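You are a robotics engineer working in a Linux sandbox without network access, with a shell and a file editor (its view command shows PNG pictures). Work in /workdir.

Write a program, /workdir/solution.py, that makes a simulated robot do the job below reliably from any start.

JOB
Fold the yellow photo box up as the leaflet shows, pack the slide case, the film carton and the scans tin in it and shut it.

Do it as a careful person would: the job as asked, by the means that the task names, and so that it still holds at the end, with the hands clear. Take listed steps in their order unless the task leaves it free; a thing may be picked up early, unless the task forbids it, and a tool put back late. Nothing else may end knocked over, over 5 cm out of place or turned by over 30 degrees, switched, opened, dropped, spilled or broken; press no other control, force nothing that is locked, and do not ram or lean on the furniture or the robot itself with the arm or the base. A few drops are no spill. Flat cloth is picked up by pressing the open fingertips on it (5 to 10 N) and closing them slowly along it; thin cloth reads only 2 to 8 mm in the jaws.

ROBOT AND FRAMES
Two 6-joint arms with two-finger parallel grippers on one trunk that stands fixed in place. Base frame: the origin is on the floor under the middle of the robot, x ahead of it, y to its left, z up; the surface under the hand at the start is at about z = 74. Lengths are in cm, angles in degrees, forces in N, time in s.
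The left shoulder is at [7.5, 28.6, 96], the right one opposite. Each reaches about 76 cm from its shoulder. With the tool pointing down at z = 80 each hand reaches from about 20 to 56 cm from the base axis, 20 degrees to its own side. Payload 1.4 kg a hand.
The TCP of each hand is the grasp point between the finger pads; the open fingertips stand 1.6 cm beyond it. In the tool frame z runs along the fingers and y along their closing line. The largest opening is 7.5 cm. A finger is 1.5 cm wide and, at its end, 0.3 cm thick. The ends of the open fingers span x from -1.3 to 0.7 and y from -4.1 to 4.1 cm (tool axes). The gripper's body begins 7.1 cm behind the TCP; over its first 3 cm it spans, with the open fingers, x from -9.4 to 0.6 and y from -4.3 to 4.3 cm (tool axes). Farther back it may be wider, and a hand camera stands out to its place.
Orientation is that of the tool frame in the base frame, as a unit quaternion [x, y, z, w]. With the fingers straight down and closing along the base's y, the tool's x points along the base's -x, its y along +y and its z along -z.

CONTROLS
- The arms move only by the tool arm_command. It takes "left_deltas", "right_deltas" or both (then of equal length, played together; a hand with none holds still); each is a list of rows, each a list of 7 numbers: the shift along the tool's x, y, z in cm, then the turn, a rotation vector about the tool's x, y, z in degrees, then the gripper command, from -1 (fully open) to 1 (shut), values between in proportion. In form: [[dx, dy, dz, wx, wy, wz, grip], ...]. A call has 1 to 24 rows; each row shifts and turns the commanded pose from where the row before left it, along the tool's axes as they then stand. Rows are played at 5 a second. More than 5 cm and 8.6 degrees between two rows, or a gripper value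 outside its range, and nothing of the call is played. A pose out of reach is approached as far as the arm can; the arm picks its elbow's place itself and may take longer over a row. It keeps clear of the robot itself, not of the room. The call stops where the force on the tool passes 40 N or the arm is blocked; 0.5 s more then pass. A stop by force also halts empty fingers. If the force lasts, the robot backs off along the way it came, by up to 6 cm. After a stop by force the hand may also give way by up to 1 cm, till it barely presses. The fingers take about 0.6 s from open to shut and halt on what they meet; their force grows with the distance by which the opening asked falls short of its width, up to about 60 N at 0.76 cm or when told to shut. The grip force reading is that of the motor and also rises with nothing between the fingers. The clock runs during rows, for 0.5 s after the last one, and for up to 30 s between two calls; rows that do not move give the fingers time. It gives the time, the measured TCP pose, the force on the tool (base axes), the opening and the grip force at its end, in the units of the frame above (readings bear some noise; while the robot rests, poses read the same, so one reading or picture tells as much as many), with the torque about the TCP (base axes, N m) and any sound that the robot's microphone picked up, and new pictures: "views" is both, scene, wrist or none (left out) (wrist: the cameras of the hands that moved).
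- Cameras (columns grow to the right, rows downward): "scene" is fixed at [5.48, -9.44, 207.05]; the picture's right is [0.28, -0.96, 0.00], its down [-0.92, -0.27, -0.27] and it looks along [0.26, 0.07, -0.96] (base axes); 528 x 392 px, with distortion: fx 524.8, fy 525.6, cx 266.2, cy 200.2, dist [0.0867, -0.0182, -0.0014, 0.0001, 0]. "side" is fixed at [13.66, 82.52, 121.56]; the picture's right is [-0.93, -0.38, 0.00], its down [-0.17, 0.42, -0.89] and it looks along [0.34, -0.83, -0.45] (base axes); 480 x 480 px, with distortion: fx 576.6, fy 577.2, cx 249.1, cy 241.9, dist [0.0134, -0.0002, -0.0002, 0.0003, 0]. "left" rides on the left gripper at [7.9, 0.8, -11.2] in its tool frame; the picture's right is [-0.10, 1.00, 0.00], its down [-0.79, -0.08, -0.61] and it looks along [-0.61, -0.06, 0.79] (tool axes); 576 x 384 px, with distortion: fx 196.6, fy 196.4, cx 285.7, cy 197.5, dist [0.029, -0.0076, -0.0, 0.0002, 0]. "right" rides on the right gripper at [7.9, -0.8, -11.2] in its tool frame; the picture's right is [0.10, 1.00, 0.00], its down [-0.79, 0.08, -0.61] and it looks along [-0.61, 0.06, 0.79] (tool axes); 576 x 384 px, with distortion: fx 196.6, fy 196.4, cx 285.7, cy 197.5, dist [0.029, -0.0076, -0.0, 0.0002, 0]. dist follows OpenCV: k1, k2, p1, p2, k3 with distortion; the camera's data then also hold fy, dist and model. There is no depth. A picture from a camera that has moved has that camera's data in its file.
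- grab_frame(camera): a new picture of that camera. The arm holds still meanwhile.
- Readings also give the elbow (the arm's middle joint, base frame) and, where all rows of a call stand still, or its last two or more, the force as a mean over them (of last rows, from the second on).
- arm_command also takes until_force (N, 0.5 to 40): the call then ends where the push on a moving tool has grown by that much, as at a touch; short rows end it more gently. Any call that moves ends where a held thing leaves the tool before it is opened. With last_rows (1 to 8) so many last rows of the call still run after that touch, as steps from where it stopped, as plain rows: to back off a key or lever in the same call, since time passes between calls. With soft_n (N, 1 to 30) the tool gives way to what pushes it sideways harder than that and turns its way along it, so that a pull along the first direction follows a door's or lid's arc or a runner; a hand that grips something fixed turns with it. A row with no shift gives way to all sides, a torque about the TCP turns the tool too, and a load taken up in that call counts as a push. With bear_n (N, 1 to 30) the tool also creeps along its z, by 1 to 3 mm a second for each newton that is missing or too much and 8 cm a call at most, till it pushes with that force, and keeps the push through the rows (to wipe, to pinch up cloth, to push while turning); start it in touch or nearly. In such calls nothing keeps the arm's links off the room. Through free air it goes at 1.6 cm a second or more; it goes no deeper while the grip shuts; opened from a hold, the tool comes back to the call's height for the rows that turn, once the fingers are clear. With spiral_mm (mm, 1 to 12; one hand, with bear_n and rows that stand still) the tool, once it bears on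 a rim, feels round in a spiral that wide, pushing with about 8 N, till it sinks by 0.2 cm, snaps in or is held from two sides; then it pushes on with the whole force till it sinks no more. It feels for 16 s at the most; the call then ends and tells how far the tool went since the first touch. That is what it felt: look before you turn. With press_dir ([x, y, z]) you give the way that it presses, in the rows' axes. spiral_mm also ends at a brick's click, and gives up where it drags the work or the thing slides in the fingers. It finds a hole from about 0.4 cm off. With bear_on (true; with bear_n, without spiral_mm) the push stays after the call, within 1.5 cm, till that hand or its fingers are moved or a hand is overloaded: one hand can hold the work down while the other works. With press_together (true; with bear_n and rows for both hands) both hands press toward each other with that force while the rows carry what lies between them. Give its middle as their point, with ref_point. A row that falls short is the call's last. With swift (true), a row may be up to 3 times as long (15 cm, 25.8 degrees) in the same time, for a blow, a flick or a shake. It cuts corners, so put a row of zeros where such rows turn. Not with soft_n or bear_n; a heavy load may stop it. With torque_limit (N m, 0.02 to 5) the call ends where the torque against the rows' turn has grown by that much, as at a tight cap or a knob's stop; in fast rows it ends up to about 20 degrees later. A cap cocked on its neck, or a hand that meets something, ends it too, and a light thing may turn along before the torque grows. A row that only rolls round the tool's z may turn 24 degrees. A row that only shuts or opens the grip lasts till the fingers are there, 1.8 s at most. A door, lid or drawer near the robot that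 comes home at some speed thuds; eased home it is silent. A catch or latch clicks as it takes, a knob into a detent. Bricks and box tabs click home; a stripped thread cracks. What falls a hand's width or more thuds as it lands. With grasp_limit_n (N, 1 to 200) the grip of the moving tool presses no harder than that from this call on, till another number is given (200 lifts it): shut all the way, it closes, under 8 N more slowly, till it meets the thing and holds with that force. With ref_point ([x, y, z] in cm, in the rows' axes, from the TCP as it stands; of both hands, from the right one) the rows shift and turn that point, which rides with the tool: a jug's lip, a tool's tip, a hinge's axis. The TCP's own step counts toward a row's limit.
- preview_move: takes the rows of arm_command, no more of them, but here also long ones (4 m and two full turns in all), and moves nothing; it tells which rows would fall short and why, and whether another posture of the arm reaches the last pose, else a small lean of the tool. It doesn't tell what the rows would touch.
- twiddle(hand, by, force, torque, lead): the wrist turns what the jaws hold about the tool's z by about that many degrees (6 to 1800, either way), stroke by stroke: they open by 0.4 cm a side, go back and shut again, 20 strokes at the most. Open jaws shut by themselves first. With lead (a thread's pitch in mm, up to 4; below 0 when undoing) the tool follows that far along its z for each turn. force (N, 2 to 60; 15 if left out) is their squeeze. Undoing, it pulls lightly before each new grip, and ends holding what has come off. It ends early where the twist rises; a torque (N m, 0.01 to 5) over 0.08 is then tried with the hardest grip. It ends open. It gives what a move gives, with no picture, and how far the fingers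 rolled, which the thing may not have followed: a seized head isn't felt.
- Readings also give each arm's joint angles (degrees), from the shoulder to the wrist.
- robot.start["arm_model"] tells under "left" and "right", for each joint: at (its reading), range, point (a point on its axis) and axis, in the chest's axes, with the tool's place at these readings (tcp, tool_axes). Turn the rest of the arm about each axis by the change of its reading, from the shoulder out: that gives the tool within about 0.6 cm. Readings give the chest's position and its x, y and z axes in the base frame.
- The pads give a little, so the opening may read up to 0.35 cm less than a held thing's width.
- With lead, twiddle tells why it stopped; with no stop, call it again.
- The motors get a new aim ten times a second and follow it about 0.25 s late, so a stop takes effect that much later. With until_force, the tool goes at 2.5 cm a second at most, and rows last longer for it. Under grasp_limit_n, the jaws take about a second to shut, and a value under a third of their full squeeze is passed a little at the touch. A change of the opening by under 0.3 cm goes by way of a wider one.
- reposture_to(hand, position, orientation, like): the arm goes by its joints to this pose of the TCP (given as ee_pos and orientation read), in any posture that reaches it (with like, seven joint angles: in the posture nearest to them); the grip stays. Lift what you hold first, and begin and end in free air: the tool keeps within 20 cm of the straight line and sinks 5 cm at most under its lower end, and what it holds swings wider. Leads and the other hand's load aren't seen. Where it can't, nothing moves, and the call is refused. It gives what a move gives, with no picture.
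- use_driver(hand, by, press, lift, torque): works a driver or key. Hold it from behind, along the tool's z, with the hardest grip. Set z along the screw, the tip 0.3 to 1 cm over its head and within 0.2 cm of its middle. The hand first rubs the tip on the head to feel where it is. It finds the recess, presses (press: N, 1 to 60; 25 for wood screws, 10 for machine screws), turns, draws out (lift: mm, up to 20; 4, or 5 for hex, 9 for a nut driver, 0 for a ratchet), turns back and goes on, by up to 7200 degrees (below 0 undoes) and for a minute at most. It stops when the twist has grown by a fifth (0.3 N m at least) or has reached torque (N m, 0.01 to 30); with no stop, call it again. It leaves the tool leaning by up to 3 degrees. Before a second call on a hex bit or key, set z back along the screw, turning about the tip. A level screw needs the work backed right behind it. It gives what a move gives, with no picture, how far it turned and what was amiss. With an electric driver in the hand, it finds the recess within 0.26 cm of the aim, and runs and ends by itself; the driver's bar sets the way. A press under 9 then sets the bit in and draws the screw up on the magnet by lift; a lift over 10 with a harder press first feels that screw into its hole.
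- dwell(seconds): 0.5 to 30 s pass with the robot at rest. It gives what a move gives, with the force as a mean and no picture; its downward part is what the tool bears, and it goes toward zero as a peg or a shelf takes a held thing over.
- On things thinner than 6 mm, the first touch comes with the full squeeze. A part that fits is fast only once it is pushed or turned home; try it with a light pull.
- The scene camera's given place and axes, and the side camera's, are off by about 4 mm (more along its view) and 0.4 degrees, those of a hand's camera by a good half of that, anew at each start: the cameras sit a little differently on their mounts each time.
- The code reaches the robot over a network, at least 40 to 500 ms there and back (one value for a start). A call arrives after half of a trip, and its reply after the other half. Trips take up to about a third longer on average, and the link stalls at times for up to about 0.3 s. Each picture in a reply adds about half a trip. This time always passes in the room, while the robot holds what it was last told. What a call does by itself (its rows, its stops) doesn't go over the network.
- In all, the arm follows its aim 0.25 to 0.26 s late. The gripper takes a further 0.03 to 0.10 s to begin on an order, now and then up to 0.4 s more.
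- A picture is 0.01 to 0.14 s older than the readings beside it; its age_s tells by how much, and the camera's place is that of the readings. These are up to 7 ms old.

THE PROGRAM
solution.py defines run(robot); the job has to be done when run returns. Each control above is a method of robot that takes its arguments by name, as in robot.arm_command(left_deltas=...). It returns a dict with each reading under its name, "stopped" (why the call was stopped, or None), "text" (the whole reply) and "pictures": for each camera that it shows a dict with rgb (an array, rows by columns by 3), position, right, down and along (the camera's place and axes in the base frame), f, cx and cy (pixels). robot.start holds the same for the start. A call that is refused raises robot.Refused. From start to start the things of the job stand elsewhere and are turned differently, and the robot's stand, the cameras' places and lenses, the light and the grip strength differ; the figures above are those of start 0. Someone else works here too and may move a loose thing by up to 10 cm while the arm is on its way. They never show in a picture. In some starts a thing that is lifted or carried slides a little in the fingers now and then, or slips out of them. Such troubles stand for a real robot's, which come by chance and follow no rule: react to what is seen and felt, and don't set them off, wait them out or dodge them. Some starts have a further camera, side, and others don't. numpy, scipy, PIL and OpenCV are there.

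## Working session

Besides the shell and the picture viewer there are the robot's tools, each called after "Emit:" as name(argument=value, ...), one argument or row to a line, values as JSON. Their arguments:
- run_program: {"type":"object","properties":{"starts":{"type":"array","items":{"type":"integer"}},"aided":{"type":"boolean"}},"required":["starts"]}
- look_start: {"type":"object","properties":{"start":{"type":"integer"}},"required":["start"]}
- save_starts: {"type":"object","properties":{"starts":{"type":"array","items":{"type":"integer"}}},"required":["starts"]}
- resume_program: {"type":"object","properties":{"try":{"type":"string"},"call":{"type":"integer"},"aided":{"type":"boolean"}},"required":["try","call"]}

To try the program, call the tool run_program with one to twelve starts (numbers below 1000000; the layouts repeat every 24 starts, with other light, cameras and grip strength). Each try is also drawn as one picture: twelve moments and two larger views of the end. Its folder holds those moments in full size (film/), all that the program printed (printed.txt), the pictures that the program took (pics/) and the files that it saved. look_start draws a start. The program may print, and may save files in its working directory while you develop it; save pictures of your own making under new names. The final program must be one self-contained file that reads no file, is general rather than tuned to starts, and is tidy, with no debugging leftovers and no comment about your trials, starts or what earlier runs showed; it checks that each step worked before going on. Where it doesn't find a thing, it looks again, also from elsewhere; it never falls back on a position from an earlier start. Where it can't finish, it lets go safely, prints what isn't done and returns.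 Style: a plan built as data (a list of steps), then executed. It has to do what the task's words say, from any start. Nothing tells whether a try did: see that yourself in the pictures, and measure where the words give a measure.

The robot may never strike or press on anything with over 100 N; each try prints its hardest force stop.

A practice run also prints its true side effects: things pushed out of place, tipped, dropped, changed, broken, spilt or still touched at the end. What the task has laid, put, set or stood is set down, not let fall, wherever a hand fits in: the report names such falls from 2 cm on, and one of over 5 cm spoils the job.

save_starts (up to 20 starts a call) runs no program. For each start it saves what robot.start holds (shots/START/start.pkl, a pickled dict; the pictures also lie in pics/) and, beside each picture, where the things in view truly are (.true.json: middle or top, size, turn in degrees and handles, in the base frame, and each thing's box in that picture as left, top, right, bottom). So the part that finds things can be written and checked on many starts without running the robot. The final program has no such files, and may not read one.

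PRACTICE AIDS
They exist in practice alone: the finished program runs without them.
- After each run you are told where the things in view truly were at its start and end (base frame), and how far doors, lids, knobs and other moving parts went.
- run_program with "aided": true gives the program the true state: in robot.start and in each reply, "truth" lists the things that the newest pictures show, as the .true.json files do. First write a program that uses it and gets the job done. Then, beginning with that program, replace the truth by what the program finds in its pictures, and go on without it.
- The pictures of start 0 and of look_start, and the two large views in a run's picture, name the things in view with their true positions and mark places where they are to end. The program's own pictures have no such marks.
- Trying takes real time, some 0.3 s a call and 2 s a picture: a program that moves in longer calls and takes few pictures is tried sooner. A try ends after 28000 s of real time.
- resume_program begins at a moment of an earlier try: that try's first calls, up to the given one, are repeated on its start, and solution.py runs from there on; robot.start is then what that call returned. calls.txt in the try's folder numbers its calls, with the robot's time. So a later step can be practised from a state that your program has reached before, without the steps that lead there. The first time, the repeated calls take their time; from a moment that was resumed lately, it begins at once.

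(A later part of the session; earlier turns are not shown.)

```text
truly, at the start (base frame, cm): yellow photo box middle [32.7, 4.5, 74.1], turned -7.0 degrees; slide case middle [33.1, -20.9, 75.1], turned 145.0 degrees; yellow photo box inside top [32.8, 4.7, 74.3], turned -7.0 degrees; film carton middle [45.0, -25.2, 75.9], turned -173.0 degrees; scans tin middle [29.0, -31.4, 74.9], turned -120.0 degrees; yellow photo box left side middle [21.5, 5.9, 74.1], turned to -0.0 degrees (shut 90.0, open 0.0); yellow photo box front wall middle [31.5, -5.7, 74.1], turned to -0.0 degrees (shut 90.0, open 0.0); yellow photo box left front ear middle [20.3, -4.3, 74.1], turned to -0.0 degrees (shut 90.0, open 0.0); yellow photo box wall top middle [31.1, -8.7, 74.1], turned to -0.0 degrees (shut 90.0, open 0.0); yellow photo box back wall middle [34.0, 14.8, 74.1], turned to -0.0 degrees (shut 90.0, open 0.0); yellow photo box inner wall middle [30.7, -11.6, 74.1], turned to -0.0 degrees (shut 90.0, open 0.0); yellow photo box left back ear middle [22.8, 16.1, 74.1], turned to 0.0 degrees (shut 90.0, open 0.0); yellow photo box right side middle [44.0, 3.1, 74.1], turned to -0.0 degrees (shut 90.0, open 0.0); yellow photo box right front ear middle [42.7, -7.0, 74.1], turned to -0.0 degrees (shut 90.0, open 0.0); yellow photo box right back ear middle [45.2, 13.3, 74.1], turned to 0.0 degrees (shut 90.0, open 0.0); yellow photo box lid middle [35.2, 24.5, 74.1], turned to 0.0 degrees (shut 90.0, open 0.0)
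truly, at the end (base frame, cm): yellow photo box middle [36.2, 4.0, 74.1], turned 8.0 degrees; slide case middle [32.6, 4.0, 75.4], turned -81.0 degrees; yellow photo box inside top [36.2, 4.2, 74.3], turned 8.0 degrees; film carton middle [38.8, 8.2, 76.2], turned -171.0 degrees; scans tin middle [40.2, 2.1, 75.2], turned -113.0 degrees; yellow photo box left back ear middle [29.5, 10.4, 76.8], turned to 90.1 degrees (shut 90.0, open 0.0); yellow photo box back wall middle [35.1, 11.7, 76.8], turned to 88.6 degrees (shut 90.0, open 0.0); yellow photo box right back ear middle [40.8, 12.1, 76.8], turned to 89.5 degrees (shut 90.0, open 0.0); yellow photo box lid middle [36.1, 4.7, 79.1], turned to 94.1 degrees (shut 90.0, open 0.0); yellow photo box left lid wing middle [28.1, 3.3, 77.1], turned to 92.7 degrees (shut 90.0, open 0.0); yellow photo box left side middle [27.6, 2.8, 76.8], turned to 89.7 degrees (shut 90.0, open 0.0); yellow photo box left front ear middle [31.6, -4.1, 76.8], turned to 89.6 degrees (shut 90.0, open 0.0)
truly, parts that move: yellow photo box left side turns from 90 (shut) to 0 (open) degrees: -0 at the start, -0 to 140.8 on the way, 89.7 at the end; yellow photo box front wall turns from 90 (shut) to 0 (open) degrees: -0 at the start, -0.3 to 93.4 on the way, 89.5 at the end; yellow photo box left front ear turns from 90 (shut) to 0 (open) degrees: -0 at the start, -12.7 to 172 on the way, 89.6 at the end; yellow photo box wall top turns from 90 (shut) to 0 (open) degrees: -0 at the start, -0.5 to 94.2 on the way, 88 at the end; yellow photo box back wall turns from 90 (shut) to 0 (open) degrees: -0 at the start, -1.2 to 90.5 on the way, 88.6 at the end; yellow photo box inner wall turns from 90 (shut) to 0 (open) degrees: -0 at the start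, -0 to 108.3 on the way, 91.2 at the end; yellow photo box left back ear turns from 90 (shut) to 0 (open) degrees: 0 at the start, -12.7 to 168.4 on the way, 90.1 at the end; yellow photo box right side turns from 90 (shut) to 0 (open) degrees: -0 at the start, -0 to 143.4 on the way, 89.6 at the end
The box is folded, packed and shut.

start 210: the program ran to its end; ended at 867 s after 462 calls; force stops 0; side effects: none; picture: runs/060_start210/film.png
truly, at the start (base frame, cm): yellow photo box middle [40.5, 17.7, 74.1], turned 36.0 degrees; slide case middle [43.7, -16.5, 75.1], turned 167.0 degrees; yellow photo box inside top [40.4, 17.8, 74.3], turned 36.0 degrees; film carton middle [56.8, 0.3, 75.9], turned -1.0 degrees; scans tin middle [54.5, -15.1, 74.9], turned 2.0 degrees; yellow photo box left side middle [31.4, 11.1, 74.1], turned to -0.0 degrees (shut 90.0, open 0.0); yellow photo box left back ear middle [25.4, 19.4, 74.1], turned to 0.0 degrees (shut 90.0, open 0.0); yellow photo box back wall middle [34.5, 26.1, 74.1], turned to -0.0 degrees (shut 90.0, open 0.0); yellow photo box left front ear middle [37.4, 2.8, 74.1], turned to -0.0 degrees (shut 90.0, open 0.0); yellow photo box left lid wing middle [20.2, 28.2, 74.1], turned to 0.0 degrees (shut 90.0, open 0.0); yellow photo box front wall middle [46.6, 9.4, 74.1], turned to -0.0 degrees (shut 90.0, open 0.0); yellow photo box lid middle [28.7, 34.0, 74.1], turned to -0.0 degrees (shut 90.0, open 0.0); yellow photo box wall top middle [48.3, 6.9, 74.1], turned to -0.0 degrees (shut 90.0, open 0.0); yellow photo box right side middle [49.7, 24.4, 74.1], turned to -0.0 degrees (shut 90.0, open 0.0); yellow photo box right back ear middle [43.6, 32.6, 74.1], turned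 to 0.0 degrees (shut 90.0, open 0.0); yellow photo box inner wall middle [50.1, 4.6, 74.1], turned to -0.0 degrees (shut 90.0, open 0.0)
truly, at the end (base frame, cm): yellow photo box middle [37.1, 5.3, 74.1], turned 3.0 degrees; slide case middle [33.5, 5.5, 75.4], turned -86.0 degrees; yellow photo box inside top [37.1, 5.5, 74.3], turned 3.0 degrees; film carton middle [40.9, 9.5, 76.2], turned 4.0 degrees; scans tin middle [41.2, 2.8, 75.2], turned 37.0 degrees; yellow photo box left back ear middle [31.0, 12.1, 76.8], turned to 93.2 degrees (shut 90.0, open 0.0); yellow photo box back wall middle [36.6, 13.0, 76.8], turned to 88.2 degrees (shut 90.0, open 0.0); yellow photo box right back ear middle [42.4, 13.0, 76.8], turned to 89.5 degrees (shut 90.0, open 0.0); yellow photo box lid middle [37.1, 6.0, 79.1], turned to 94.4 degrees (shut 90.0, open 0.0); yellow photo box left lid wing middle [28.9, 5.2, 77.1], turned to 91.3 degrees (shut 90.0, open 0.0); yellow photo box left side middle [28.5, 4.8, 76.8], turned to 89.8 degrees (shut 90.0, open 0.0)
truly, parts that move: yellow photo box left side turns from 90 (shut) to 0 (open) degrees: -0 at the start, -0 to 142.2 on the way, 89.8 at the end; yellow photo box left back ear turns from 90 (shut) to 0 (open) degrees: 0 at the start, -16.6 to 172 on the way, 93.2 at the end; yellow photo box back wall turns from 90 (shut) to 0 (open) degrees: -0 at the start, -1.1 to 90.6 on the way, 88.2 at the end; yellow photo box left front ear turns from 90 (shut) to 0 (open) degrees: -0 at the start, -16.7 to 172 on the way, 89.6 at the end; yellow photo box left lid wing turns from 90 (shut) to 0 (open) degrees: 0 at the start, 0 to 162.4 on the way, 91.3 at the end; yellow photo box front wall turns from 90 (shut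) to 0 (open) degrees: -0 at the start, -0.5 to 91.9 on the way, 89.5 at the end; yellow photo box lid turns from 90 (shut) to 0 (open) degrees: -0 at the start, -4.1 to 94.4 on the way, 94.4 at the end; yellow photo box wall top turns from 90 (shut) to 0 (open) degrees: -0 at the start, -1 to 84.8 on the way, 83.3 at the end
The box is folded, packed and shut.

start 211: the program ran to its end; ended at 931 s after 513 calls; force stops 2, the hardest at 49 N; side effects: none; picture: runs/060_start211/film.png
truly, at the start (base frame, cm): yellow photo box middle [31.5, 26.5, 74.1], turned -20.0 degrees; slide case middle [45.9, -14.9, 75.1], turned 17.0 degrees; yellow photo box inside top [31.6, 26.6, 74.3], turned -20.0 degrees; film carton middle [29.2, -4.6, 75.9], turned -76.0 degrees; scans tin middle [54.0, -3.5, 74.9], turned -31.0 degrees; yellow photo box front wall middle [28.0, 16.8, 74.1], turned to -0.0 degrees (shut 90.0, open 0.0); yellow photo box right side middle [42.1, 22.6, 74.1], turned to -0.0 degrees (shut 90.0, open 0.0); yellow photo box right front ear middle [38.6, 13.0, 74.1], turned to -0.0 degrees (shut 90.0, open 0.0); yellow photo box wall top middle [26.9, 14.0, 74.1], turned to -0.0 degrees (shut 90.0, open 0.0); yellow photo box inner wall middle [25.9, 11.2, 74.1], turned to -0.0 degrees (shut 90.0, open 0.0); yellow photo box back wall middle [35.1, 36.2, 74.1], turned to -0.0 degrees (shut 90.0, open 0.0); yellow photo box right back ear middle [45.7, 32.2, 74.1], turned to 0.0 degrees (shut 90.0, open 0.0); yellow photo box left front ear middle [17.4, 20.8, 74.1], turned to -0.0 degrees (shut 90.0, open 0.0); yellow photo box left side middle [20.9, 30.4, 74.1], turned to -0.0 degrees (shut 90.0, open 0.0); yellow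 photo box left back ear middle [24.5, 40.0, 74.1], turned to 0.0 degrees (shut 90.0, open 0.0); yellow photo box lid middle [38.5, 45.4, 74.1], turned to 0.0 degrees (shut 90.0, open 0.0)
truly, at the end (base frame, cm): yellow photo box middle [36.6, 8.2, 74.1], turned 10.0 degrees; slide case middle [33.3, 8.3, 75.4], turned 100.0 degrees; yellow photo box inside top [36.6, 8.3, 74.3], turned 10.0 degrees; film carton middle [39.7, 12.4, 76.2], turned -171.0 degrees; scans tin middle [40.7, 6.3, 75.2], turned 40.0 degrees; yellow photo box left back ear middle [29.7, 14.5, 76.8], turned to 89.6 degrees (shut 90.0, open 0.0); yellow photo box back wall middle [35.3, 15.8, 76.8], turned to 88.1 degrees (shut 90.0, open 0.0); yellow photo box right back ear middle [41.0, 16.4, 76.8], turned to 89.5 degrees (shut 90.0, open 0.0); yellow photo box lid middle [36.5, 8.8, 79.1], turned to 94.4 degrees (shut 90.0, open 0.0); yellow photo box left lid wing middle [28.5, 7.2, 77.1], turned to 92.0 degrees (shut 90.0, open 0.0); yellow photo box left side middle [28.0, 6.7, 76.8], turned to 89.7 degrees (shut 90.0, open 0.0); yellow photo box right lid wing middle [44.4, 10.0, 77.1], turned to 97.0 degrees (shut 90.0, open 0.0); leaflet middle [65.2, 33.3, 87.3], turned -75.0 degrees; yellow photo box right side middle [45.1, 9.6, 76.8], turned to 89.7 degrees (shut 90.0, open 0.0)
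truly, parts that move: yellow photo box front wall turns from 90 (shut) to 0 (open) degrees: -0 at the start, -0.3 to 91.7 on the way, 89.5 at the end; yellow photo box right side turns from 90 (shut) to 0 (open) degrees: -0 at the start, -0 to 141.6 on the way, 89.7 at the end; yellow photo box right front ear turns from 90 (shut) to 0 (open) degrees: -0 at the start, -14.1 to 166.1 on the way, 89.6 at the end; yellow photo box wall top turns from 90 (shut) to 0 (open) degrees: -0 at the start, -0.7 to 86.3 on the way, 85 at the end; yellow photo box inner wall turns from 90 (shut) to 0 (open) degrees: -0 at the start, -0 to 109 on the way, 94.2 at the end; yellow photo box back wall turns from 90 (shut) to 0 (open) degrees: -0 at the start, -1.5 to 90.6 on the way, 88.1 at the end; yellow photo box right back ear turns from 90 (shut) to 0 (open) degrees: 0 at the start, -14.1 to 159.1 on the way, 89.5 at the end; yellow photo box left front ear turns from 90 (shut) to 0 (open) degrees: -0 at the start, -10.7 to 172 on the way, 89.6 at the end
The box is folded, packed and shut.
```

```bash
cd /workdir; head -c 600 runs/060_start203/calls.txt; echo; tail -n 130 runs/060_start203/calls.txt | cut -c1-130 | head -70; grep -n "cannot get there" -B22 -A8 src/e_arms.py
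```

```text
1 0.1 s grab_frame
2 0.2 s grab_frame
3 1.8 s reposture_to
4 3.2 s reposture_to
5 3.2 s grab_frame
6 6.0 s grab_frame
7 7.9 s reposture_to
8 8.9 s dwell
9 9.0 s grab_frame
10 12.8 s reposture_to
11 12.9 s grab_frame
12 15.0 s reposture_to
13 16.1 s dwell
14 16.2 s grab_frame
15 20.3 s reposture_to
16 22.6 s reposture_to
17 27.2 s arm_command
18 28.6 s arm_command
19 30.8 s arm_command
20 32.5 s arm_command
21 32.6 s grab_frame
22 35.0 s reposture_to
23 36.2 s arm_command
24 37.5 s arm_command
25 39.5 s arm_command
26 41.3 s arm_command
27 41.4 s grab_frame
28 43.8 s reposture_to
29 45.0 s arm_
250 429.5 s arm_command
251 431.6 s arm_command
252 434.1 s arm_command
253 434.2 s grab_frame
254 435.8 s arm_command
255 437.0 s arm_command
256 438.0 s arm_command
257 439.0 s arm_command
258 441.0 s arm_command
259 443.7 s arm_command
260 446.9 s arm_command
261 446.9 s grab_frame
262 449.0 s arm_command
263 450.4 s reposture_to
264 455.0 s arm_command
265 456.4 s arm_command
266 458.4 s arm_command
267 459.9 s reposture_to
268 461.3 s arm_command
269 461.4 s grab_frame
270 463.2 s arm_command
271 468.6 s arm_command
272 469.4 s arm_command
273 471.8 s arm_command
274 471.8 s grab_frame
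275 474.0 s arm_command
276 475.2 s reposture_to
277 476.4 s arm_command
278 477.8 s arm_command
279 479.8 s arm_command
280 481.2 s reposture_to
281 482.6 s arm_command
282 482.6 s grab_frame
283 484.5 s arm_command
284 490.1 s arm_command
285 490.9 s arm_command
286 493.3 s arm_command
287 493.4 s grab_frame
288 495.3 s arm_command
289 497.1 s reposture_to
290 500.1 s arm_command
291 501.5 s arm_command
292 503.4 s arm_command
293 504.7 s reposture_to
294 506.3 s arm_command
295 506.4 s grab_frame
296 508.2 s arm_command
297 513.6 s arm_command
298 514.4 s arm_command
299 516.8 s arm_command
300 516.9 s grab_frame
301 518.9 s arm_command
302 520.3 s reposture_to
303 521.9 s reposture_to
304 521.9 s grab_frame
305 524.0 s reposture_to
306 525.1 s dwell
307 525.2 s grab_frame
308 529.1 s reposture_to
309 530.5 s arm_command
310 530.6 s grab_frame
311 531.0 s grab_frame
312 533.1 s reposture_to
313 534.2 s dwell
314 534.2 s grab_frame
315 538.6 s reposture_to
316 540.1 s arm_command
317 540.1 s grab_frame
318 540.5 s grab_frame
319 542.5 s reposture_to
132-        self.aim[hand] = p + way, R
133-        self.goal[hand] = self.goal[hand] + joints_for(hand, p + way, R)[0] - joints_for(hand, p, R)[0]
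134-        return self.send({hand: [make_row(self.opening[hand], way @ R / count)] * count}, **options)
135-
136-    def settle(self, hand, p, R, gap=None, within=0.2):
137-        """Goes to a pose in free air and corrects what the joints fall short by; gives the reason if it was stopped."""
138-        stopped = self.follow(hand, p, R, gap, rest=1)
139-        for _ in range(2):
140-            if stopped or norm(self.pose(hand)[0] - p) < within:
141-                break
142-            stopped = self.follow(hand, p, R, rest=1, trim=joints_for(hand, *self.aim[hand])[0] - self.joints(hand))
143-        return stopped
144-
145-    def swing(self, hand, q):
146-        """Goes by the joints to the posture q."""
147-        p, R = tool_pose(hand, q)
148-        try:
149-            self.reading = self.robot.reposture_to(hand=hand, position=p.tolist(),
150-                                                   orientation=Rotation.from_matrix(R).as_quat().tolist())
151-        except self.robot.Refused:
152-            self.shunned[hand].append(q)
153-            self.shift(hand, 2 * Z, speed=3)
154:            raise Failed(f'the {hand} arm cannot get there') from None
155-        self.aim[hand], self.goal[hand] = (p, R), q
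156-        if self.reading['stopped']:
157-            self.shunned[hand].append(q)
158-            for arm in HANDS:
159-                self.aim[arm], self.goal[arm] = self.read(arm), self.joints(arm)
160-            raise Failed(f'the {hand} arm met something on its way')
161-        if q[2] < 50:   # a stretched arm sways for a while
162-            self.wait(2)
```

```bash
cd /workdir; sed -n 10,58p src/g_lfold.py; sed -n '/def raise_front/,/def roll_front/p' src/g_lfold.py
```

```text
class Job(Mover):
    """The folds of the leaflet."""

    def fold(self, name, enough, most):
        """Folds a flat panel up with one hand, pinch by pinch, until it rests at the angle that is enough."""
        stroke = fold_stroke(name, enough)
        self.take_stance(stroke)
        for _ in range(8):
            if self.angle(name) > enough:
                return self.trace(stroke, self.way(stroke, INNER) + [0, 0, 6, 0, 0, 0])
            self.pinch(stroke, name, most)
        raise Failed(f'the {name} does not stay up')

    def pinch(self, stroke, name, most):
        """Takes a panel as far over as one pinch and one roll of the hand will, and looks where it stays."""
        angle = self.angle(name)
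        ways, reached, shut = pinch_ways(span(name), angle, 45 if angle > 4 else 28, most)
        self.set_down(stroke, ways[0])
        ways[:, 2] = self.way(stroke, INNER)[2]
        squeeze = 14 if angle < 4 else 10
        stopped = self.trace(stroke, ways[1], [0, 0, -stroke.press[0]], gaps=shut, rest=3, grasp_limit_n=squeeze)
        stroke.press += -6 if stopped else 0.6 * np.clip(21 - self.arms.force(stroke.hand)[2], -8, 5)
        if not stopped:
            ways[:, :2] = self.way(stroke, INNER)[:2]
            pushes = np.linspace([0, 0, -stroke.press[0]], [0, -4 * (angle > 45), -stroke.press[1]], 5)[1:]
            stopped = self.trace(stroke, ways[2:], pushes, gaps=shut, spin=22, rest=3 if angle > 18 else 0)
            stroke.press[1] += -6 if stopped else 0.6 * np.clip(21 - self.arms.force(stroke.hand)[2], -8, 5)
        if stopped == OUT_OF_REACH:
            self.arms.shun(stroke.hand)
            raise Failed(f'the hand cannot follow the {name}')
        if angle > 55 and not stopped:
            self.arms.wait(12)
        way = self.way(stroke, INNER)
        way[4] = OPEN
        self.trace(stroke, [way, [0, way[1], 1.2, 25, OPEN, INNER], [0, way[1], 2.5, 0, OPEN, INNER]], rest=1)
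        if stopped:
            with suppress(Failed):
                self.arms.swing(stroke.hand, self.arms.goal[stroke.hand])
        self.belief.loosen('box', [0.6, 0.6, 2])
        self.belief.expect(name, max(sprung_back(reached), angle), 8)
        if 'side' in name and angle > 45:
            for ear in family(name)[1:]:
                self.belief.expect(ear, -7, 6)
        self.look(stroke.hand, name)
        if angle < 4 and self.angle(name) > 11:
            self.belief.expect(name, 11, 4)

    def tuck(self, name):
    def raise_front(self):
        """Hooks the lifted edge of the inner wall and takes the front wall upright."""
        if self.angle('inner wall') < 12:
            self.fold('inner wall', 14, 144)
        stroke, (ways, pushes) = raise_stroke(), front_ways(RAISING)
        self.take_stance(stroke)
        self.approach(stroke, stroke.ways[1])
        self.trace(stroke, ways, pushes, speed=5, rest=8)
        self.trace(stroke, [ways[-2], ways[-3] + [0, 2, 1, 0, 0, 0], ways[-3] + [0, 4, 4, 10, 0, 0]], rest=1)
        self.belief.loosen('box', [0.4, 0.4, 1.5])
        self.belief.expect('front wall', 48, 6)
        self.belief.expect('inner wall', 25, 5)
        self.look(stroke.hand, 'front wall')
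        if self.angle('front wall') < 28:
            raise Failed('the front wall did not come up')

    def roll_front(self):
```

```bash
cd /workdir; wc -l src/*; cat src/e_arms.py; cat src/h_run.py
```

```text
    68 src/a_geom.py
   108 src/b_arm.py
   101 src/c_box.py
   357 src/d_vision.py
   123 src/d_wthings.py
   174 src/e_arms.py
   392 src/f_plan.py
   348 src/g_job.py
   383 src/g_kmove.py
   292 src/g_lfold.py
    61 src/h_run.py
  2407 total
# ---------------------------------------------------------------- moving
JOINT_LAG = np.array([0.05, 0.2, 0.15, 0.7, 0.7, 1.2])   # how far friction holds a joint back
OUT_OF_REACH, LET_SLIP = 'out of reach', 'left the tool'  # the robot's words for two of its stops


class Failed(Exception):
    """A step did not work out."""


class OutOfReach(Failed):
    """A stroke cannot be done with the box where it is."""

    def __init__(self, stroke):
        super().__init__('the box is out of reach')
        self.stroke = stroke


def strain(margin):
    """The cost of coming so near to a joint's limit."""
    return np.where(margin > 7, (np.maximum(16 - margin, 0) / 5) ** 2, np.inf)


def give(hand, q, levers, pushes):
    """How far the joints give way when the tool pushes so (N), at so far from the TCP."""
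    pivots, axes, _ = chain(hand, q)
    reach = levers[..., None, :] + pivots[..., 6:, :] - pivots[..., :6, :]
    return np.degrees((np.cross(reach / 100, pushes[..., None, :]) * axes).sum(-1) / STIFFNESS)


def make_row(gap, shift=0 * Z, spin=0 * Z):
    """A row for arm_command."""
    return np.r_[shift, spin, np.clip(1 - 2 * gap / OPEN, -1, 1)].tolist()


class Arms:
    """Moves the hands to true poses, allowing for the soft joints."""

    def __init__(self, robot, belief):
        self.robot, self.belief, self.reading = robot, belief, robot.start
        self.aim = {hand: self.read(hand) for hand in HANDS}
        self.opening = {hand: min(self.gap(hand), OPEN) for hand in HANDS}
        self.goal = {hand: self.joints(hand) for hand in HANDS}
        self.shunned = {hand: [] for hand in HANDS}
        self.leaning, self.clicks = set(), 0

    def read(self, hand):
        return (np.array(self.reading[hand + '_ee_pos'], float),
                Rotation.from_quat(self.reading[hand + '_orientation']).as_matrix())

    def joints(self, hand):
        return joints_for(hand, *self.read(hand))[0]

    def pose(self, hand):
        return self.belief.true_pose(hand, self.joints(hand))

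    def gap(self, hand):
        return self.reading[hand + '_finger_gap']

    def force(self, hand):
        return np.array(self.reading[hand + '_contact_force'], float)

    def spheres(self, hand):
        return arm_spheres(hand, joints_for(hand, *self.pose(hand))[0], self.gap(hand))

    def unease(self, hand, p, R):
        """The cost of ways through poses: for coming near a joint's limit, or near a posture that went wrong before."""
        q = self.belief.reading_for(hand, p, R)
        cost = strain(np.minimum(joints_for(hand, p, R)[1], leeway(q) + 3).min(1))
        for posture in self.shunned[hand]:
            cost = cost + 3 * np.exp(-(norm(q - posture).min(1) / 30) ** 2)
        return cost

    def crowding(self, hand, p, R, gaps, tips, newtons):
        """The cost of ways for coming near the beam with their aims, which lie beyond the poses where the tips bear down."""
        q = self.belief.reading_for(hand, p, R)
        gap = trunk_gap(arm_spheres(hand, q + give(hand, q, tips - p, -newtons * Z), gaps)).min(1)
        return np.where(gap > 0.8, np.maximum(2.3 - gap, 0) ** 2, np.inf)

    def shun(self, hand):
        """Marks the arm's posture as one that went wrong."""
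        self.shunned[hand].append(self.joints(hand))

    def send(self, rows, **options):
        """Plays the rows of one hand or both, while a leaning hand keeps its push; gives the reason if they were stopped."""
        count = max(map(len, rows.values()))
        played = {hand: rows.get(hand, []) + [make_row(self.opening[hand])] * count for hand in self.leaning | set(rows)}
        for i in range(0, count, 24):
            deltas = {hand + '_deltas': part[i:min(i + 24, count)] for hand, part in played.items()}
            self.reading = self.robot.arm_command(**deltas, **options)
            self.clicks += str(self.reading.get('heard')).count('click')
            if self.reading['stopped'] or OUT_OF_REACH in self.reading['text']:
                for hand in rows:
                    self.aim[hand], self.goal[hand] = self.read(hand), self.joints(hand)
                return self.reading['stopped'] or OUT_OF_REACH
        for hand in rows:
            idle = not any(played[hand][count - 1][:6]) and norm(self.force(hand)) < 6
            if idle and norm(self.read(hand)[0] - self.aim[hand][0]) > 2.2:
                self.aim[hand], self.goal[hand] = self.read(hand), self.joints(hand)
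        return None

    def rows(self, hand, ps, Rs, gaps=None, pushes=None, points=None, speed=8.0, spin=35.0, least=1, trim=0.0):
        """The rows that lead through true poses, leaning into the given pushes (N) at the given points."""
        ps, Rs, rows = np.reshape(ps, (-1, 3)), np.reshape(Rs, (-1, 3, 3)), []
        gaps = np.broadcast_to(self.opening[hand] if gaps is None else gaps, len(ps))
        for i, goal in enumerate(self.belief.reading_for(hand, ps, Rs)):
            q = goal + trim + JOINT_LAG * np.tanh((goal - self.goal[hand]) / 0.7)
            if pushes is not None:
                q = q + give(hand, goal, np.reshape(points, (-1, 3))[i] - ps[i], np.reshape(pushes, (-1, 3))[i])
            (p0, R0), (p1, R1) = self.aim[hand], tool_pose(hand, np.clip(q, JOINT_RANGE[:, 0] + 0.5, JOINT_RANGE[:, 1] - 0.5))
            w = rotvec(R0.T @ R1)
            count = max(int(max(norm(p1 - p0) / speed, norm(w) / spin, abs(gaps[i] - self.opening[hand]) / 10) * 5) + 1, least)
            for k in range(count):
                gap = self.opening[hand] + (gaps[i] - self.opening[hand]) * (k + 1) / count
                rows.append(make_row(gap, (p1 - p0) @ R0 @ turn(w, k / count) / count, w / count))
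            self.aim[hand], self.goal[hand], self.opening[hand] = (p1, R1), goal, float(gaps[i])
        return rows

    def follow(self, hand, ps, Rs, gaps=None, pushes=None, points=None, speed=8.0, spin=35.0, rest=0, trim=0.0, **options):
        """Moves through true poses and rests for so many rows."""
        rows = self.rows(hand, ps, Rs, gaps, pushes, points, speed, spin, trim=trim)
        return self.send({hand: rows + [make_row(self.opening[hand])] * rest}, **options)

    def grip(self, hand, gap, rows=1, **options):
        self.opening[hand] = gap
        return self.send({hand: [make_row(gap)] * rows}, **options)

    def shift(self, hand, way, gap=None, speed=10.0, **options):
        """Shifts the aim by a vector, whatever the hand touches."""
        count = int(norm(way) / speed * 5) + 1
        self.opening[hand] = self.opening[hand] if gap is None else gap
        p, R = self.aim[hand]
        self.aim[hand] = p + way, R
        self.goal[hand] = self.goal[hand] + joints_for(hand, p + way, R)[0] - joints_for(hand, p, R)[0]
        return self.send({hand: [make_row(self.opening[hand], way @ R / count)] * count}, **options)

    def settle(self, hand, p, R, gap=None, within=0.2):
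        """Goes to a pose in free air and corrects what the joints fall short by; gives the reason if it was stopped."""
        stopped = self.follow(hand, p, R, gap, rest=1)
        for _ in range(2):
            if stopped or norm(self.pose(hand)[0] - p) < within:
                break
            stopped = self.follow(hand, p, R, rest=1, trim=joints_for(hand, *self.aim[hand])[0] - self.joints(hand))
        return stopped

    def swing(self, hand, q):
        """Goes by the joints to the posture q."""
        p, R = tool_pose(hand, q)
        try:
            self.reading = self.robot.reposture_to(hand=hand, position=p.tolist(),
                                                   orientation=Rotation.from_matrix(R).as_quat().tolist())
        except self.robot.Refused:
            self.shunned[hand].append(q)
            self.shift(hand, 2 * Z, speed=3)
            raise Failed(f'the {hand} arm cannot get there') from None
        self.aim[hand], self.goal[hand] = (p, R), q
        if self.reading['stopped']:
            self.shunned[hand].append(q)
            for arm in HANDS:
                self.aim[arm], self.goal[arm] = self.read(arm), self.joints(arm)
            raise Failed(f'the {hand} arm met something on its way')
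        if q[2] < 50:   # a stretched arm sways for a while
            self.wait(2)

    def wait(self, seconds):
        self.reading = self.robot.dwell(seconds=seconds)

    def bear(self, hand, newtons):
        """Presses straight down, and goes on pressing while the other hand works."""
        down = (-Z @ self.aim[hand][1]).tolist()
        stopped = self.grip(hand, self.opening[hand], rows=7, bear_n=newtons, press_dir=down, bear_on=True)
        self.aim[hand], self.goal[hand] = self.read(hand), self.joints(hand)
        return stopped


# ---------------------------------------------------------------- the plan
class Step:
    """What to do, the stroke that has to be within reach for it, and the angles that it leaves."""

    def __init__(self, words, action, args, stroke, leaves):
        self.words, self.action, self.args, self.stroke, self.leaves = words, action, args, stroke, leaves


def fold_step(name, enough, most, words=None):
    return Step(words or f'fold the {name} up', Job.fold, (name, enough, most), fold_stroke(name, enough), {name: enough + 6})


def make_plan(job):
    """The steps in the leaflet's order; of the two sides, the one that is easier to reach comes first."""
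    sides = [fold_step(side, 79, 144) for side in ('right side', 'left side')]
    sides.sort(key=lambda step: min(job.consider(step.stroke, job.belief.box(), job.things)[0], 20)
               + 20 * (not job.supported(step.stroke, job.belief['box'])))
    ears = [f'{side} {end} ear' for end in ('back', 'front') for side in ('left', 'right')]
    return [
        *sides,
        fold_step('inner wall', 14, 144, 'lift the edge of the inner wall'),
        *[Step(f'turn the {ear} in', Job.tuck, (ear,), tuck_stroke(ear), {ear: 88}) for ear in ears],
        Step('fold the front wall up', Job.raise_front, (), raise_stroke(), {'front wall': 46}),
        *[Step(f'set the {side} upright', Job.nudge, (side,), nudge_stroke(side), {}) for side in ('left side', 'right side')],
        Step('roll the inner wall over the ears', Job.roll_front, (), roll_stroke(), ROLLED),
        fold_step('left wing', 88, 155), fold_step('right wing', 88, 155), fold_step('flap', 45, 108),
        Step('fold the back wall up', Job.raise_back, (), lift_stroke(), {'back wall': 38}),
        *[Step(f'pack the {thing.name}', Job.pack, (thing,), pack_stroke(), {}) for thing in job.things],
        Step('shut the lid', Job.shut, (), shut_stroke(), {})]


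def carry_out(job, steps):
    """Does the first of the steps; where it fails, looks at everything anew and tries again."""
    step, trouble = steps[0], None
    for _ in range(12):
        try:
            if isinstance(trouble, OutOfReach):
                job.relocate([Step(step.words, step.action, step.args, trouble.stroke, step.leaves), *steps[1:]])
            elif trouble:
                job.recover()
            return step.action(job, *step.args)
        except Failed as error:
            trouble = error
    raise trouble


def run(robot):
    job, plan = Job(robot), None
    try:
        job.survey()
        plan = make_plan(job)
        while plan:
            carry_out(job, plan)
            plan.pop(0)
        print('The box is folded, packed and shut.')
    except (Failed, robot.Refused) as error:
        print(f'Stopped: {error}. Not done:', '; '.join(step.words for step in plan) if plan else 'the whole job')
    try:
        job.withdraw()
    except (Failed, robot.Refused) as error:
        print(f'The hands could not be taken all the way back: {error}')
```

```bash
cd /workdir; cat src/g_job.py
```

```text
# ---------------------------------------------------------------- the robot at the table
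AXES = np.arange(25, 54, 1.5), np.arange(-20, 29, 2.0), np.arange(-45, 61, 5.0)
PLACES = grid(*AXES)          # where the box may be slid to
MIDST = np.array([38, 5, 0])  # where the two arms work together best
ANYWHERE = (40, 10, 0), (22.5, 30, 56)  # the middle and the span of the places where the box may lie
HANDY = np.array([35, -27, 0])  # where the right hand picks things up best
LOOKOUTS = [('right', (32, -28, 100)), ('right', (48, -15, 98)), ('left', (42, 15, 100))]
BEARABLE = 9                  # the highest cost at which a stroke is still tried


class Worker:
    """Looks, gets about and moves the fingers along strokes."""

    def __init__(self, robot):
        self.robot = robot
        self.belief = Belief(robot.start)
        self.arms = Arms(robot, self.belief)
        self.things, self.table, self.leaflet = make_things(), None, None
        self.holding, self.away = None, Z
        self.letdowns = []   # places of the box that did not serve once it was there

    # ----- looking
    def angle(self, hinge):
        return self.belief[hinge][0]

    def view(self, name):
        view = View(name, self.robot.grab_frame(camera=name)['pictures'][name], self.belief.mounts[name])
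        self.belief.expect((name, 'play'), 0)
        view.eye, view.axes = self.belief.camera(view)
        for hand in HANDS:
            view.hide(self.arms.spheres(hand), RADII + (0.6 if hand == name else 1.5))
            if hand != name:
                pivots = chain(hand, self.arms.joints(hand))[0]
                view.hide(np.vstack([np.linspace(pivots[i], pivots[i + 1], 7) for i in (1, 2)]), np.full(14, 6.5))
        if name == 'scene':
            view.hide_block(BEAM[0], BEAM[1] + 0.5)
        return view

    def look(self, name, *hinges):
        """Brings the estimate of the box up to date from one camera; the named hinges may be anywhere."""
        view = self.view(name)
        if not (self.belief.fit(view, hinges) or self.refit(view, hinges, self.belief['box'], (12.5, 12.5, 32))
                or name == 'scene' and self.refit(view, hinges, *ANYWHERE)):
            raise Failed('the box was not seen')
        view.eye, view.axes = self.belief.camera(view)
        return view

    def refit(self, view, hinges, middle, span):
        """Searches a view for the box within a span of places; tells whether it was found."""
        kept = self.belief.x.copy(), self.belief.cov.copy()
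        self.belief.expect('box', find_box(view, self.belief.angles(), middle, span), [1.2, 1.2, 4])
        if self.belief.fit(view, hinges):
            return True
        self.belief.x, self.belief.cov = kept
        return False

    def look_round(self, *hinges):
        """Looks for the box from above and, failing that, through the hands' cameras."""
        for name, p in [('scene', None), *LOOKOUTS]:
            if p:
                self.go(name, np.array(p, float), DOWN)
                self.arms.wait(0.5)
            try:
                return self.look(name, *hinges)
            except Failed:
                continue
            finally:
                if p:
                    self.park(name)
        raise Failed('the box was not found')

    def watch(self, view):
        """Brings the places of the loose things up to date from a view; those that it does not show stay as they are."""
        colours, loose = Colours(view, self.things), self.loose()
        options = [[(None, 0.55)] + [(place, merit) for place, merit in thing.candidates(colours)
                                     if merit > 0.55 and self.table.outside(place) < 6 and self.leaflet_gap(place) > 0]
                   for thing in loose]

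        def merit(choice):
            places = [place[:2] for place, _ in choice if place is not None]
            return sum(merit for _, merit in choice) - 9 * sum(norm(a - b) < 3 for a, b in combinations(places, 2))

        for thing, (place, _) in zip(loose, max(product(*options), key=merit)):
            if place is not None:
                thing.place = place

    def search(self, things):
        """Looks for things from above and then through the hands' cameras, until all of them are seen."""
        for thing in things:
            thing.place = None
        for hand in HANDS:
            self.park(hand)
        self.watch(self.view('scene'))
        for hand, p in LOOKOUTS:
            if any(thing.place is None for thing in things):
                self.go(hand, np.array(p, float), DOWN)
                self.arms.wait(0.5)
                self.watch(self.view(hand))
                self.park(hand)
        for thing in things:
            if thing.place is None:
                raise Failed(f'the {thing.name} was not found')

    def survey(self):
        """Finds the box, the table, the leaflet and the things."""
        views = [self.view(hand) for hand in HANDS]
        for hand in HANDS:
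            self.arms.swing(hand, PARK[hand])
        views.insert(0, self.view('scene'))
        first = next((view for view in views if self.refit(view, (), *ANYWHERE)), None)
        if not first:
            raise Failed('the box was not found')
        for view in views:
            if view is not first:
                self.belief.fit(view)
            view.eye, view.axes = self.belief.camera(view)
        self.table, (p, R) = find_table(views[0], self.belief['box']), self.belief.box()
        card = p + self.card(parts=['face'])[::3] @ R.T
        for view in views:
            view.hide(card, np.full(len(card), 2.0))
        self.leaflet = find_leaflet(views, self.table, p)
        self.search(self.things)

    # ----- what stands about
    def loose(self):
        return [thing for thing in self.things if thing.packed is None]

    def leaflet_gap(self, points):
        """How far points lie from the leaflet, seen from above."""
        local = (points[..., :2] - self.leaflet[:2]) @ turn(Z, self.leaflet[2])[:2, :2]
        return np.maximum(-local[..., 0], abs(local[..., 1]) - 22)

    def card(self, angles=None, skip=(), parts=('face', 'rim')):
        """Points of the card in the box frame, with some hinges at other angles."""
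        poses = panel_poses({**self.belief.angles(), **(angles or {})})
        return np.vstack([card_points(poses, part, [n for n in PANELS if n == 'base' or n not in skip]) for part in parts])

    def body(self, thing, box=None):
        """Points of a thing in the room."""
        if thing.packed is None:
            return np.zeros((0, 3)) if thing.place is None else thing.at(thing.place, thing.body)
        p, R = box or self.belief.box()
        return p + thing.at(thing.packed, thing.body, CARD - TABLE) @ R.T

    def room(self, skip=(), states=(None,), box=None, slack=0.0):
        """What stands about, without the panels and things to skip, with the card in each of some states."""
        p, R = box = box or self.belief.box()
        card = np.vstack([self.card(angles, skip) for angles in states])
        leaflet = leaflet_face(np.linspace(-22, 22, 30)[:, None], np.linspace(0, 1.03, 20)) - X
        points = [p + card[card[:, 2] > 0.9] @ R.T, frame(self.leaflet)[0] + leaflet @ frame(self.leaflet)[1].T]
        return Room(self.arms, np.vstack(points + [self.body(thing, box) for thing in self.things if thing not in skip]), slack)

    # ----- getting about
    def route(self, hand, q):
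        """The postures that lead to q, by a detour where the straight way is not clear, and how much room they lack."""
        room, other, start = self.room(), self.arms.spheres(OTHER[hand]), self.arms.joints(hand)

        def raised(joints, height):
            p, R = tool_pose(hand, joints)
            return joints_for(hand, p + height * Z, R)[0]

        def clearance(route):
            ways = np.vstack([np.linspace(a, b, 12) for a, b in zip(route, route[1:])])
            spheres = arm_spheres(hand, joints_for(hand, *self.belief.true_pose(hand, ways))[0], self.arms.gap(hand))
            gaps = np.minimum(np.minimum(room.gap(spheres), arms_gap(spheres, other) - 1), spheres[..., 2].min(1) - TABLE - 1)
            last = len(gaps) - 1
            wanted = np.interp(np.arange(last + 1), [0, 4, last - 4, last], [gaps[0] - 0.3, 2, 2, gaps[last] - 0.3])
            return (gaps - np.minimum(wanted, 2)).min()

        ups = [(raised(start, height), raised(q, height)) for height in (5, 10, 16)]
        detours = [[]] + [way for a, b in ups for way in ([(a + b) / 2], [a], [b], [a, b])]
        detours += [[PARK[hand]]] + [[a, PARK[hand], b] for a, b in ups]
        routes = [[start, *detour, q] for detour in sorted(detours, key=len)
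                  if all(joints_for(hand, *tool_pose(hand, v))[1] > 1 for v in detour)]
        best = next((route for route in routes if clearance(route) >= 0), None) or max(routes, key=clearance)
        return best[1:], -clearance(best)

    def travel(self, hand, q):
        """Takes the arm to a posture; the other arm makes way where it must and can."""
        (route, lack), other = self.route(hand, q), OTHER[hand]
        if lack > 0.5 and other != self.holding and abs(self.arms.joints(other) - PARK[other]).max() > 5:
            aside, lack_aside = self.route(other, PARK[other])
            if lack_aside < lack:
                for posture in aside:
                    self.arms.swing(other, posture)
                route, _ = self.route(hand, q)
        for posture in route:
            self.arms.swing(hand, posture)

    def go(self, hand, p, R):
        self.belief.expect((hand, 'play'), 0)
        self.travel(hand, self.belief.reading_for(hand, p, R))

    def park(self, hand):
        if abs(self.arms.joints(hand) - PARK[hand]).max() > 5:
            self.travel(hand, PARK[hand])

    def make_way(self, hand, spheres):
        """Parks the hand if it is near where the other arm is going to be."""
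        if arms_gap(self.arms.spheres(hand), spheres) < 6:
            self.park(hand)

    def withdraw(self):
        """Lets go of everything and takes both hands away."""
        self.let_go()
        self.arms.leaning.clear()
        for hand in HANDS:
            if self.arms.pose(hand)[0][2] < TABLE + 9:
                if self.arms.gap(hand) > 0.2:
                    self.arms.grip(hand, min(self.arms.gap(hand) + 2, OPEN), rows=4)
                self.arms.shift(hand, 8 * Z, speed=6)
        for hand in sorted(HANDS, key=lambda hand: -HANDS[hand] * self.arms.pose(hand)[0][1]):
            self.park(hand)

    def recover(self):
        """Takes the hands away and finds the box and the loose things anew."""
        self.withdraw()
        self.belief.loosen('box', [1.5, 1.5, 5])
        for name in HINGES:
            self.belief.loosen(name, 4 * (self.angle(name) > 10))
        self.look_round(*[wall for wall in ('front wall', 'back wall') if 10 < self.angle(wall) < 80])
        self.search(self.loose())

    # ----- holding the box and working on it
    def hold(self, hand, holds, which):
        """Keeps the box in place for the other hand."""
        (p, R), away = holds.poses(self.belief.box(), which), self.belief.box()[1] @ holds.away
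        self.make_way(OTHER[hand], arm_spheres(hand, joints_for(hand, p + np.outer([0, 7], away), R)[0], holds.gap))
        self.go(hand, p + 7 * away, R)
        self.arms.grip(hand, holds.gap, rows=3, grasp_limit_n=25)
        if holds.touched:
            self.confirm(hand)
            p, R = holds.poses(self.belief.box(), which)
            self.arms.settle(hand, p + 2 * away, R)
        self.arms.follow(hand, [p + away, p], [R, R], speed=12)
        self.holding, self.away = hand, away
        if holds.push:
            stopped = self.arms.follow(hand, p, R, pushes=self.belief.box()[1] @ holds.push, points=p + R @ (TIP * Z), rest=1)
            self.arms.leaning.add(hand)
        else:
            stopped = self.arms.bear(hand, 17)
        if stopped:
            raise Failed('the box could not be held')

    def let_go(self):
        if self.holding:
            hand, self.holding = self.holding, None
            self.arms.shift(hand, 9 * self.away, speed=15)
            self.arms.leaning.discard(hand)

    def confirm(self, hand):
        """Looks whether the box is about where the hand went for it."""
        before = self.belief['box'].copy()
        self.look(hand)
        if norm((self.belief['box'] - before) / [3, 3, 9]) > 1:
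            raise Failed('the box has moved')

    def consider(self, stroke, box, skip=(), angles=None, held=None):
        """The best choice of hand, stance and hold for a stroke; held gives the spheres of a hand that holds already."""
        (p, R, tips), gaps, costs = stroke.poses(box, stroke.ways, stroke.stances), stroke.ways[:, 4], stroke.stance_costs(box)
        room = self.room([*stroke.touched, *skip], [angles], box)
        if stroke.press is not None:
            return min((choose(p, R, gaps, costs + self.arms.crowding(hand, p, R, gaps, tips, 19), room, hands=[hand])
                        for hand in HANDS), key=lambda choice: choice[0])
        task = p, R, gaps, costs, room
        if held is not None:
            return choose(*task, lambda hand: ([0], np.zeros(1), held[None, None]), set(stroke.hands) - {self.holding})
        if not stroke.holds:
            return choose(*task, hands=stroke.hands)
        states = [{**(angles or {}), **later} for later in ({}, *stroke.later)]
        holds, room = stroke.holds, self.room([*stroke.holds.touched, *skip], states, box)
        p, R = holds.poses(box)
        return choose(*task, lambda hand: postures(hand, p[:, None], R[:, None], holds.gap, holds.costs, room), stroke.hands)

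    def supported(self, stroke, places):
        """Whether the table is under the box and the fingertips that bear on it."""
        p, R = frame(places)
        return self.table.outside(p[..., None, :] + stroke.feet() @ transposed(R)).max(-1) < 0

    def within_reach(self, stroke, skip=()):
        """Gives the choice for a stroke with the box where it is."""
        choice = self.consider(stroke, self.belief.box(), skip)
        if choice[0] > BEARABLE or not self.supported(stroke, self.belief['box']):
            raise OutOfReach(stroke)
        return choice

    def take_stance(self, stroke):
        """Lets one hand hold the box if the stroke needs it, and brings the other over the stroke's start."""
        box, cost, which = self.belief.box(), np.inf, None
        if self.holding and stroke.holds and norm(stroke.holds.poses(box)[0] - self.arms.pose(self.holding)[0]).min() < 2:
            cost, hand, i, spheres, _ = self.consider(stroke, box, held=self.arms.spheres(self.holding))
        if cost > 3:
            self.let_go()
            cost, hand, i, spheres, which = self.within_reach(stroke)
        stroke.hand, stroke.stance = hand, stroke.stances[i]
        if which is not None:
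            self.hold(OTHER[hand], stroke.holds, which)
        elif not self.holding:
            self.make_way(OTHER[hand], spheres)
        self.come_over(stroke)

    def come_over(self, stroke):
        p, R, _ = stroke.poses(self.belief.box(), stroke.ways[0])
        self.go(stroke.hand, p[0], R[0])
        self.arms.grip(stroke.hand, stroke.ways[0, 4], rows=3, grasp_limit_n=30)
        self.confirm(stroke.hand)

    def course(self, stroke, ways, pushes=None, gaps=None, at=0 * Z):
        """What the arms need to follow ways; pushes are (along, out, up) in N, at so far from the fingertip."""
        box, ways = self.belief.box(), np.atleast_2d(ways)
        p, R, tips = stroke.poses(box, ways)
        if pushes is not None:
            pushes = np.broadcast_to(pushes, tips.shape) @ (box[1] @ stroke.axes).T
        return stroke.hand, p, R, ways[:, 4] if gaps is None else gaps, pushes, tips + box[1] @ stroke.axes @ at

    def trace(self, stroke, ways, pushes=None, gaps=None, at=0 * Z, **options):
        """Takes the fingers through ways."""
        return self.arms.follow(*self.course(stroke, ways, pushes, gaps, at), **options)

    def approach(self, stroke, way):
        p, R, _ = stroke.poses(self.belief.box(), way)
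        if self.arms.settle(stroke.hand, p[0], R[0], way[4]):
            self.arms.shun(stroke.hand)
            raise Failed(f'the {stroke.hand} hand met something on its way')

    def insist(self, stroke, way, push, **options):
        """Pushes on toward a way until the fingertip is there; gives the push that it took."""
        push = np.array(push, float)
        for _ in range(3):
            self.trace(stroke, way, push, rest=1, **options)
            miss = way[:3] - self.way(stroke, way[5])[:3]
            if miss @ unit(push) < 0.25:
                break
            push += np.clip(3 * miss, -2, 2)
        return push

    def set_down(self, stroke, way):
        """Lowers the fingertips until they bear on the card or the table."""
        self.trace(stroke, way + [0, 0, 1, 0, 0, 0])
        for height in (0.5, 0.15, -0.1, -0.35, -0.6):
            stopped = self.trace(stroke, way + [0, 0, height, 0, 0, 0], speed=3, rest=1)
            if stopped or self.arms.force(stroke.hand)[2] > 7:
                break

    def way(self, stroke, finger):
        return stroke.way_of(self.belief.box(), self.arms.pose(stroke.hand), self.arms.gap(stroke.hand), finger)
```

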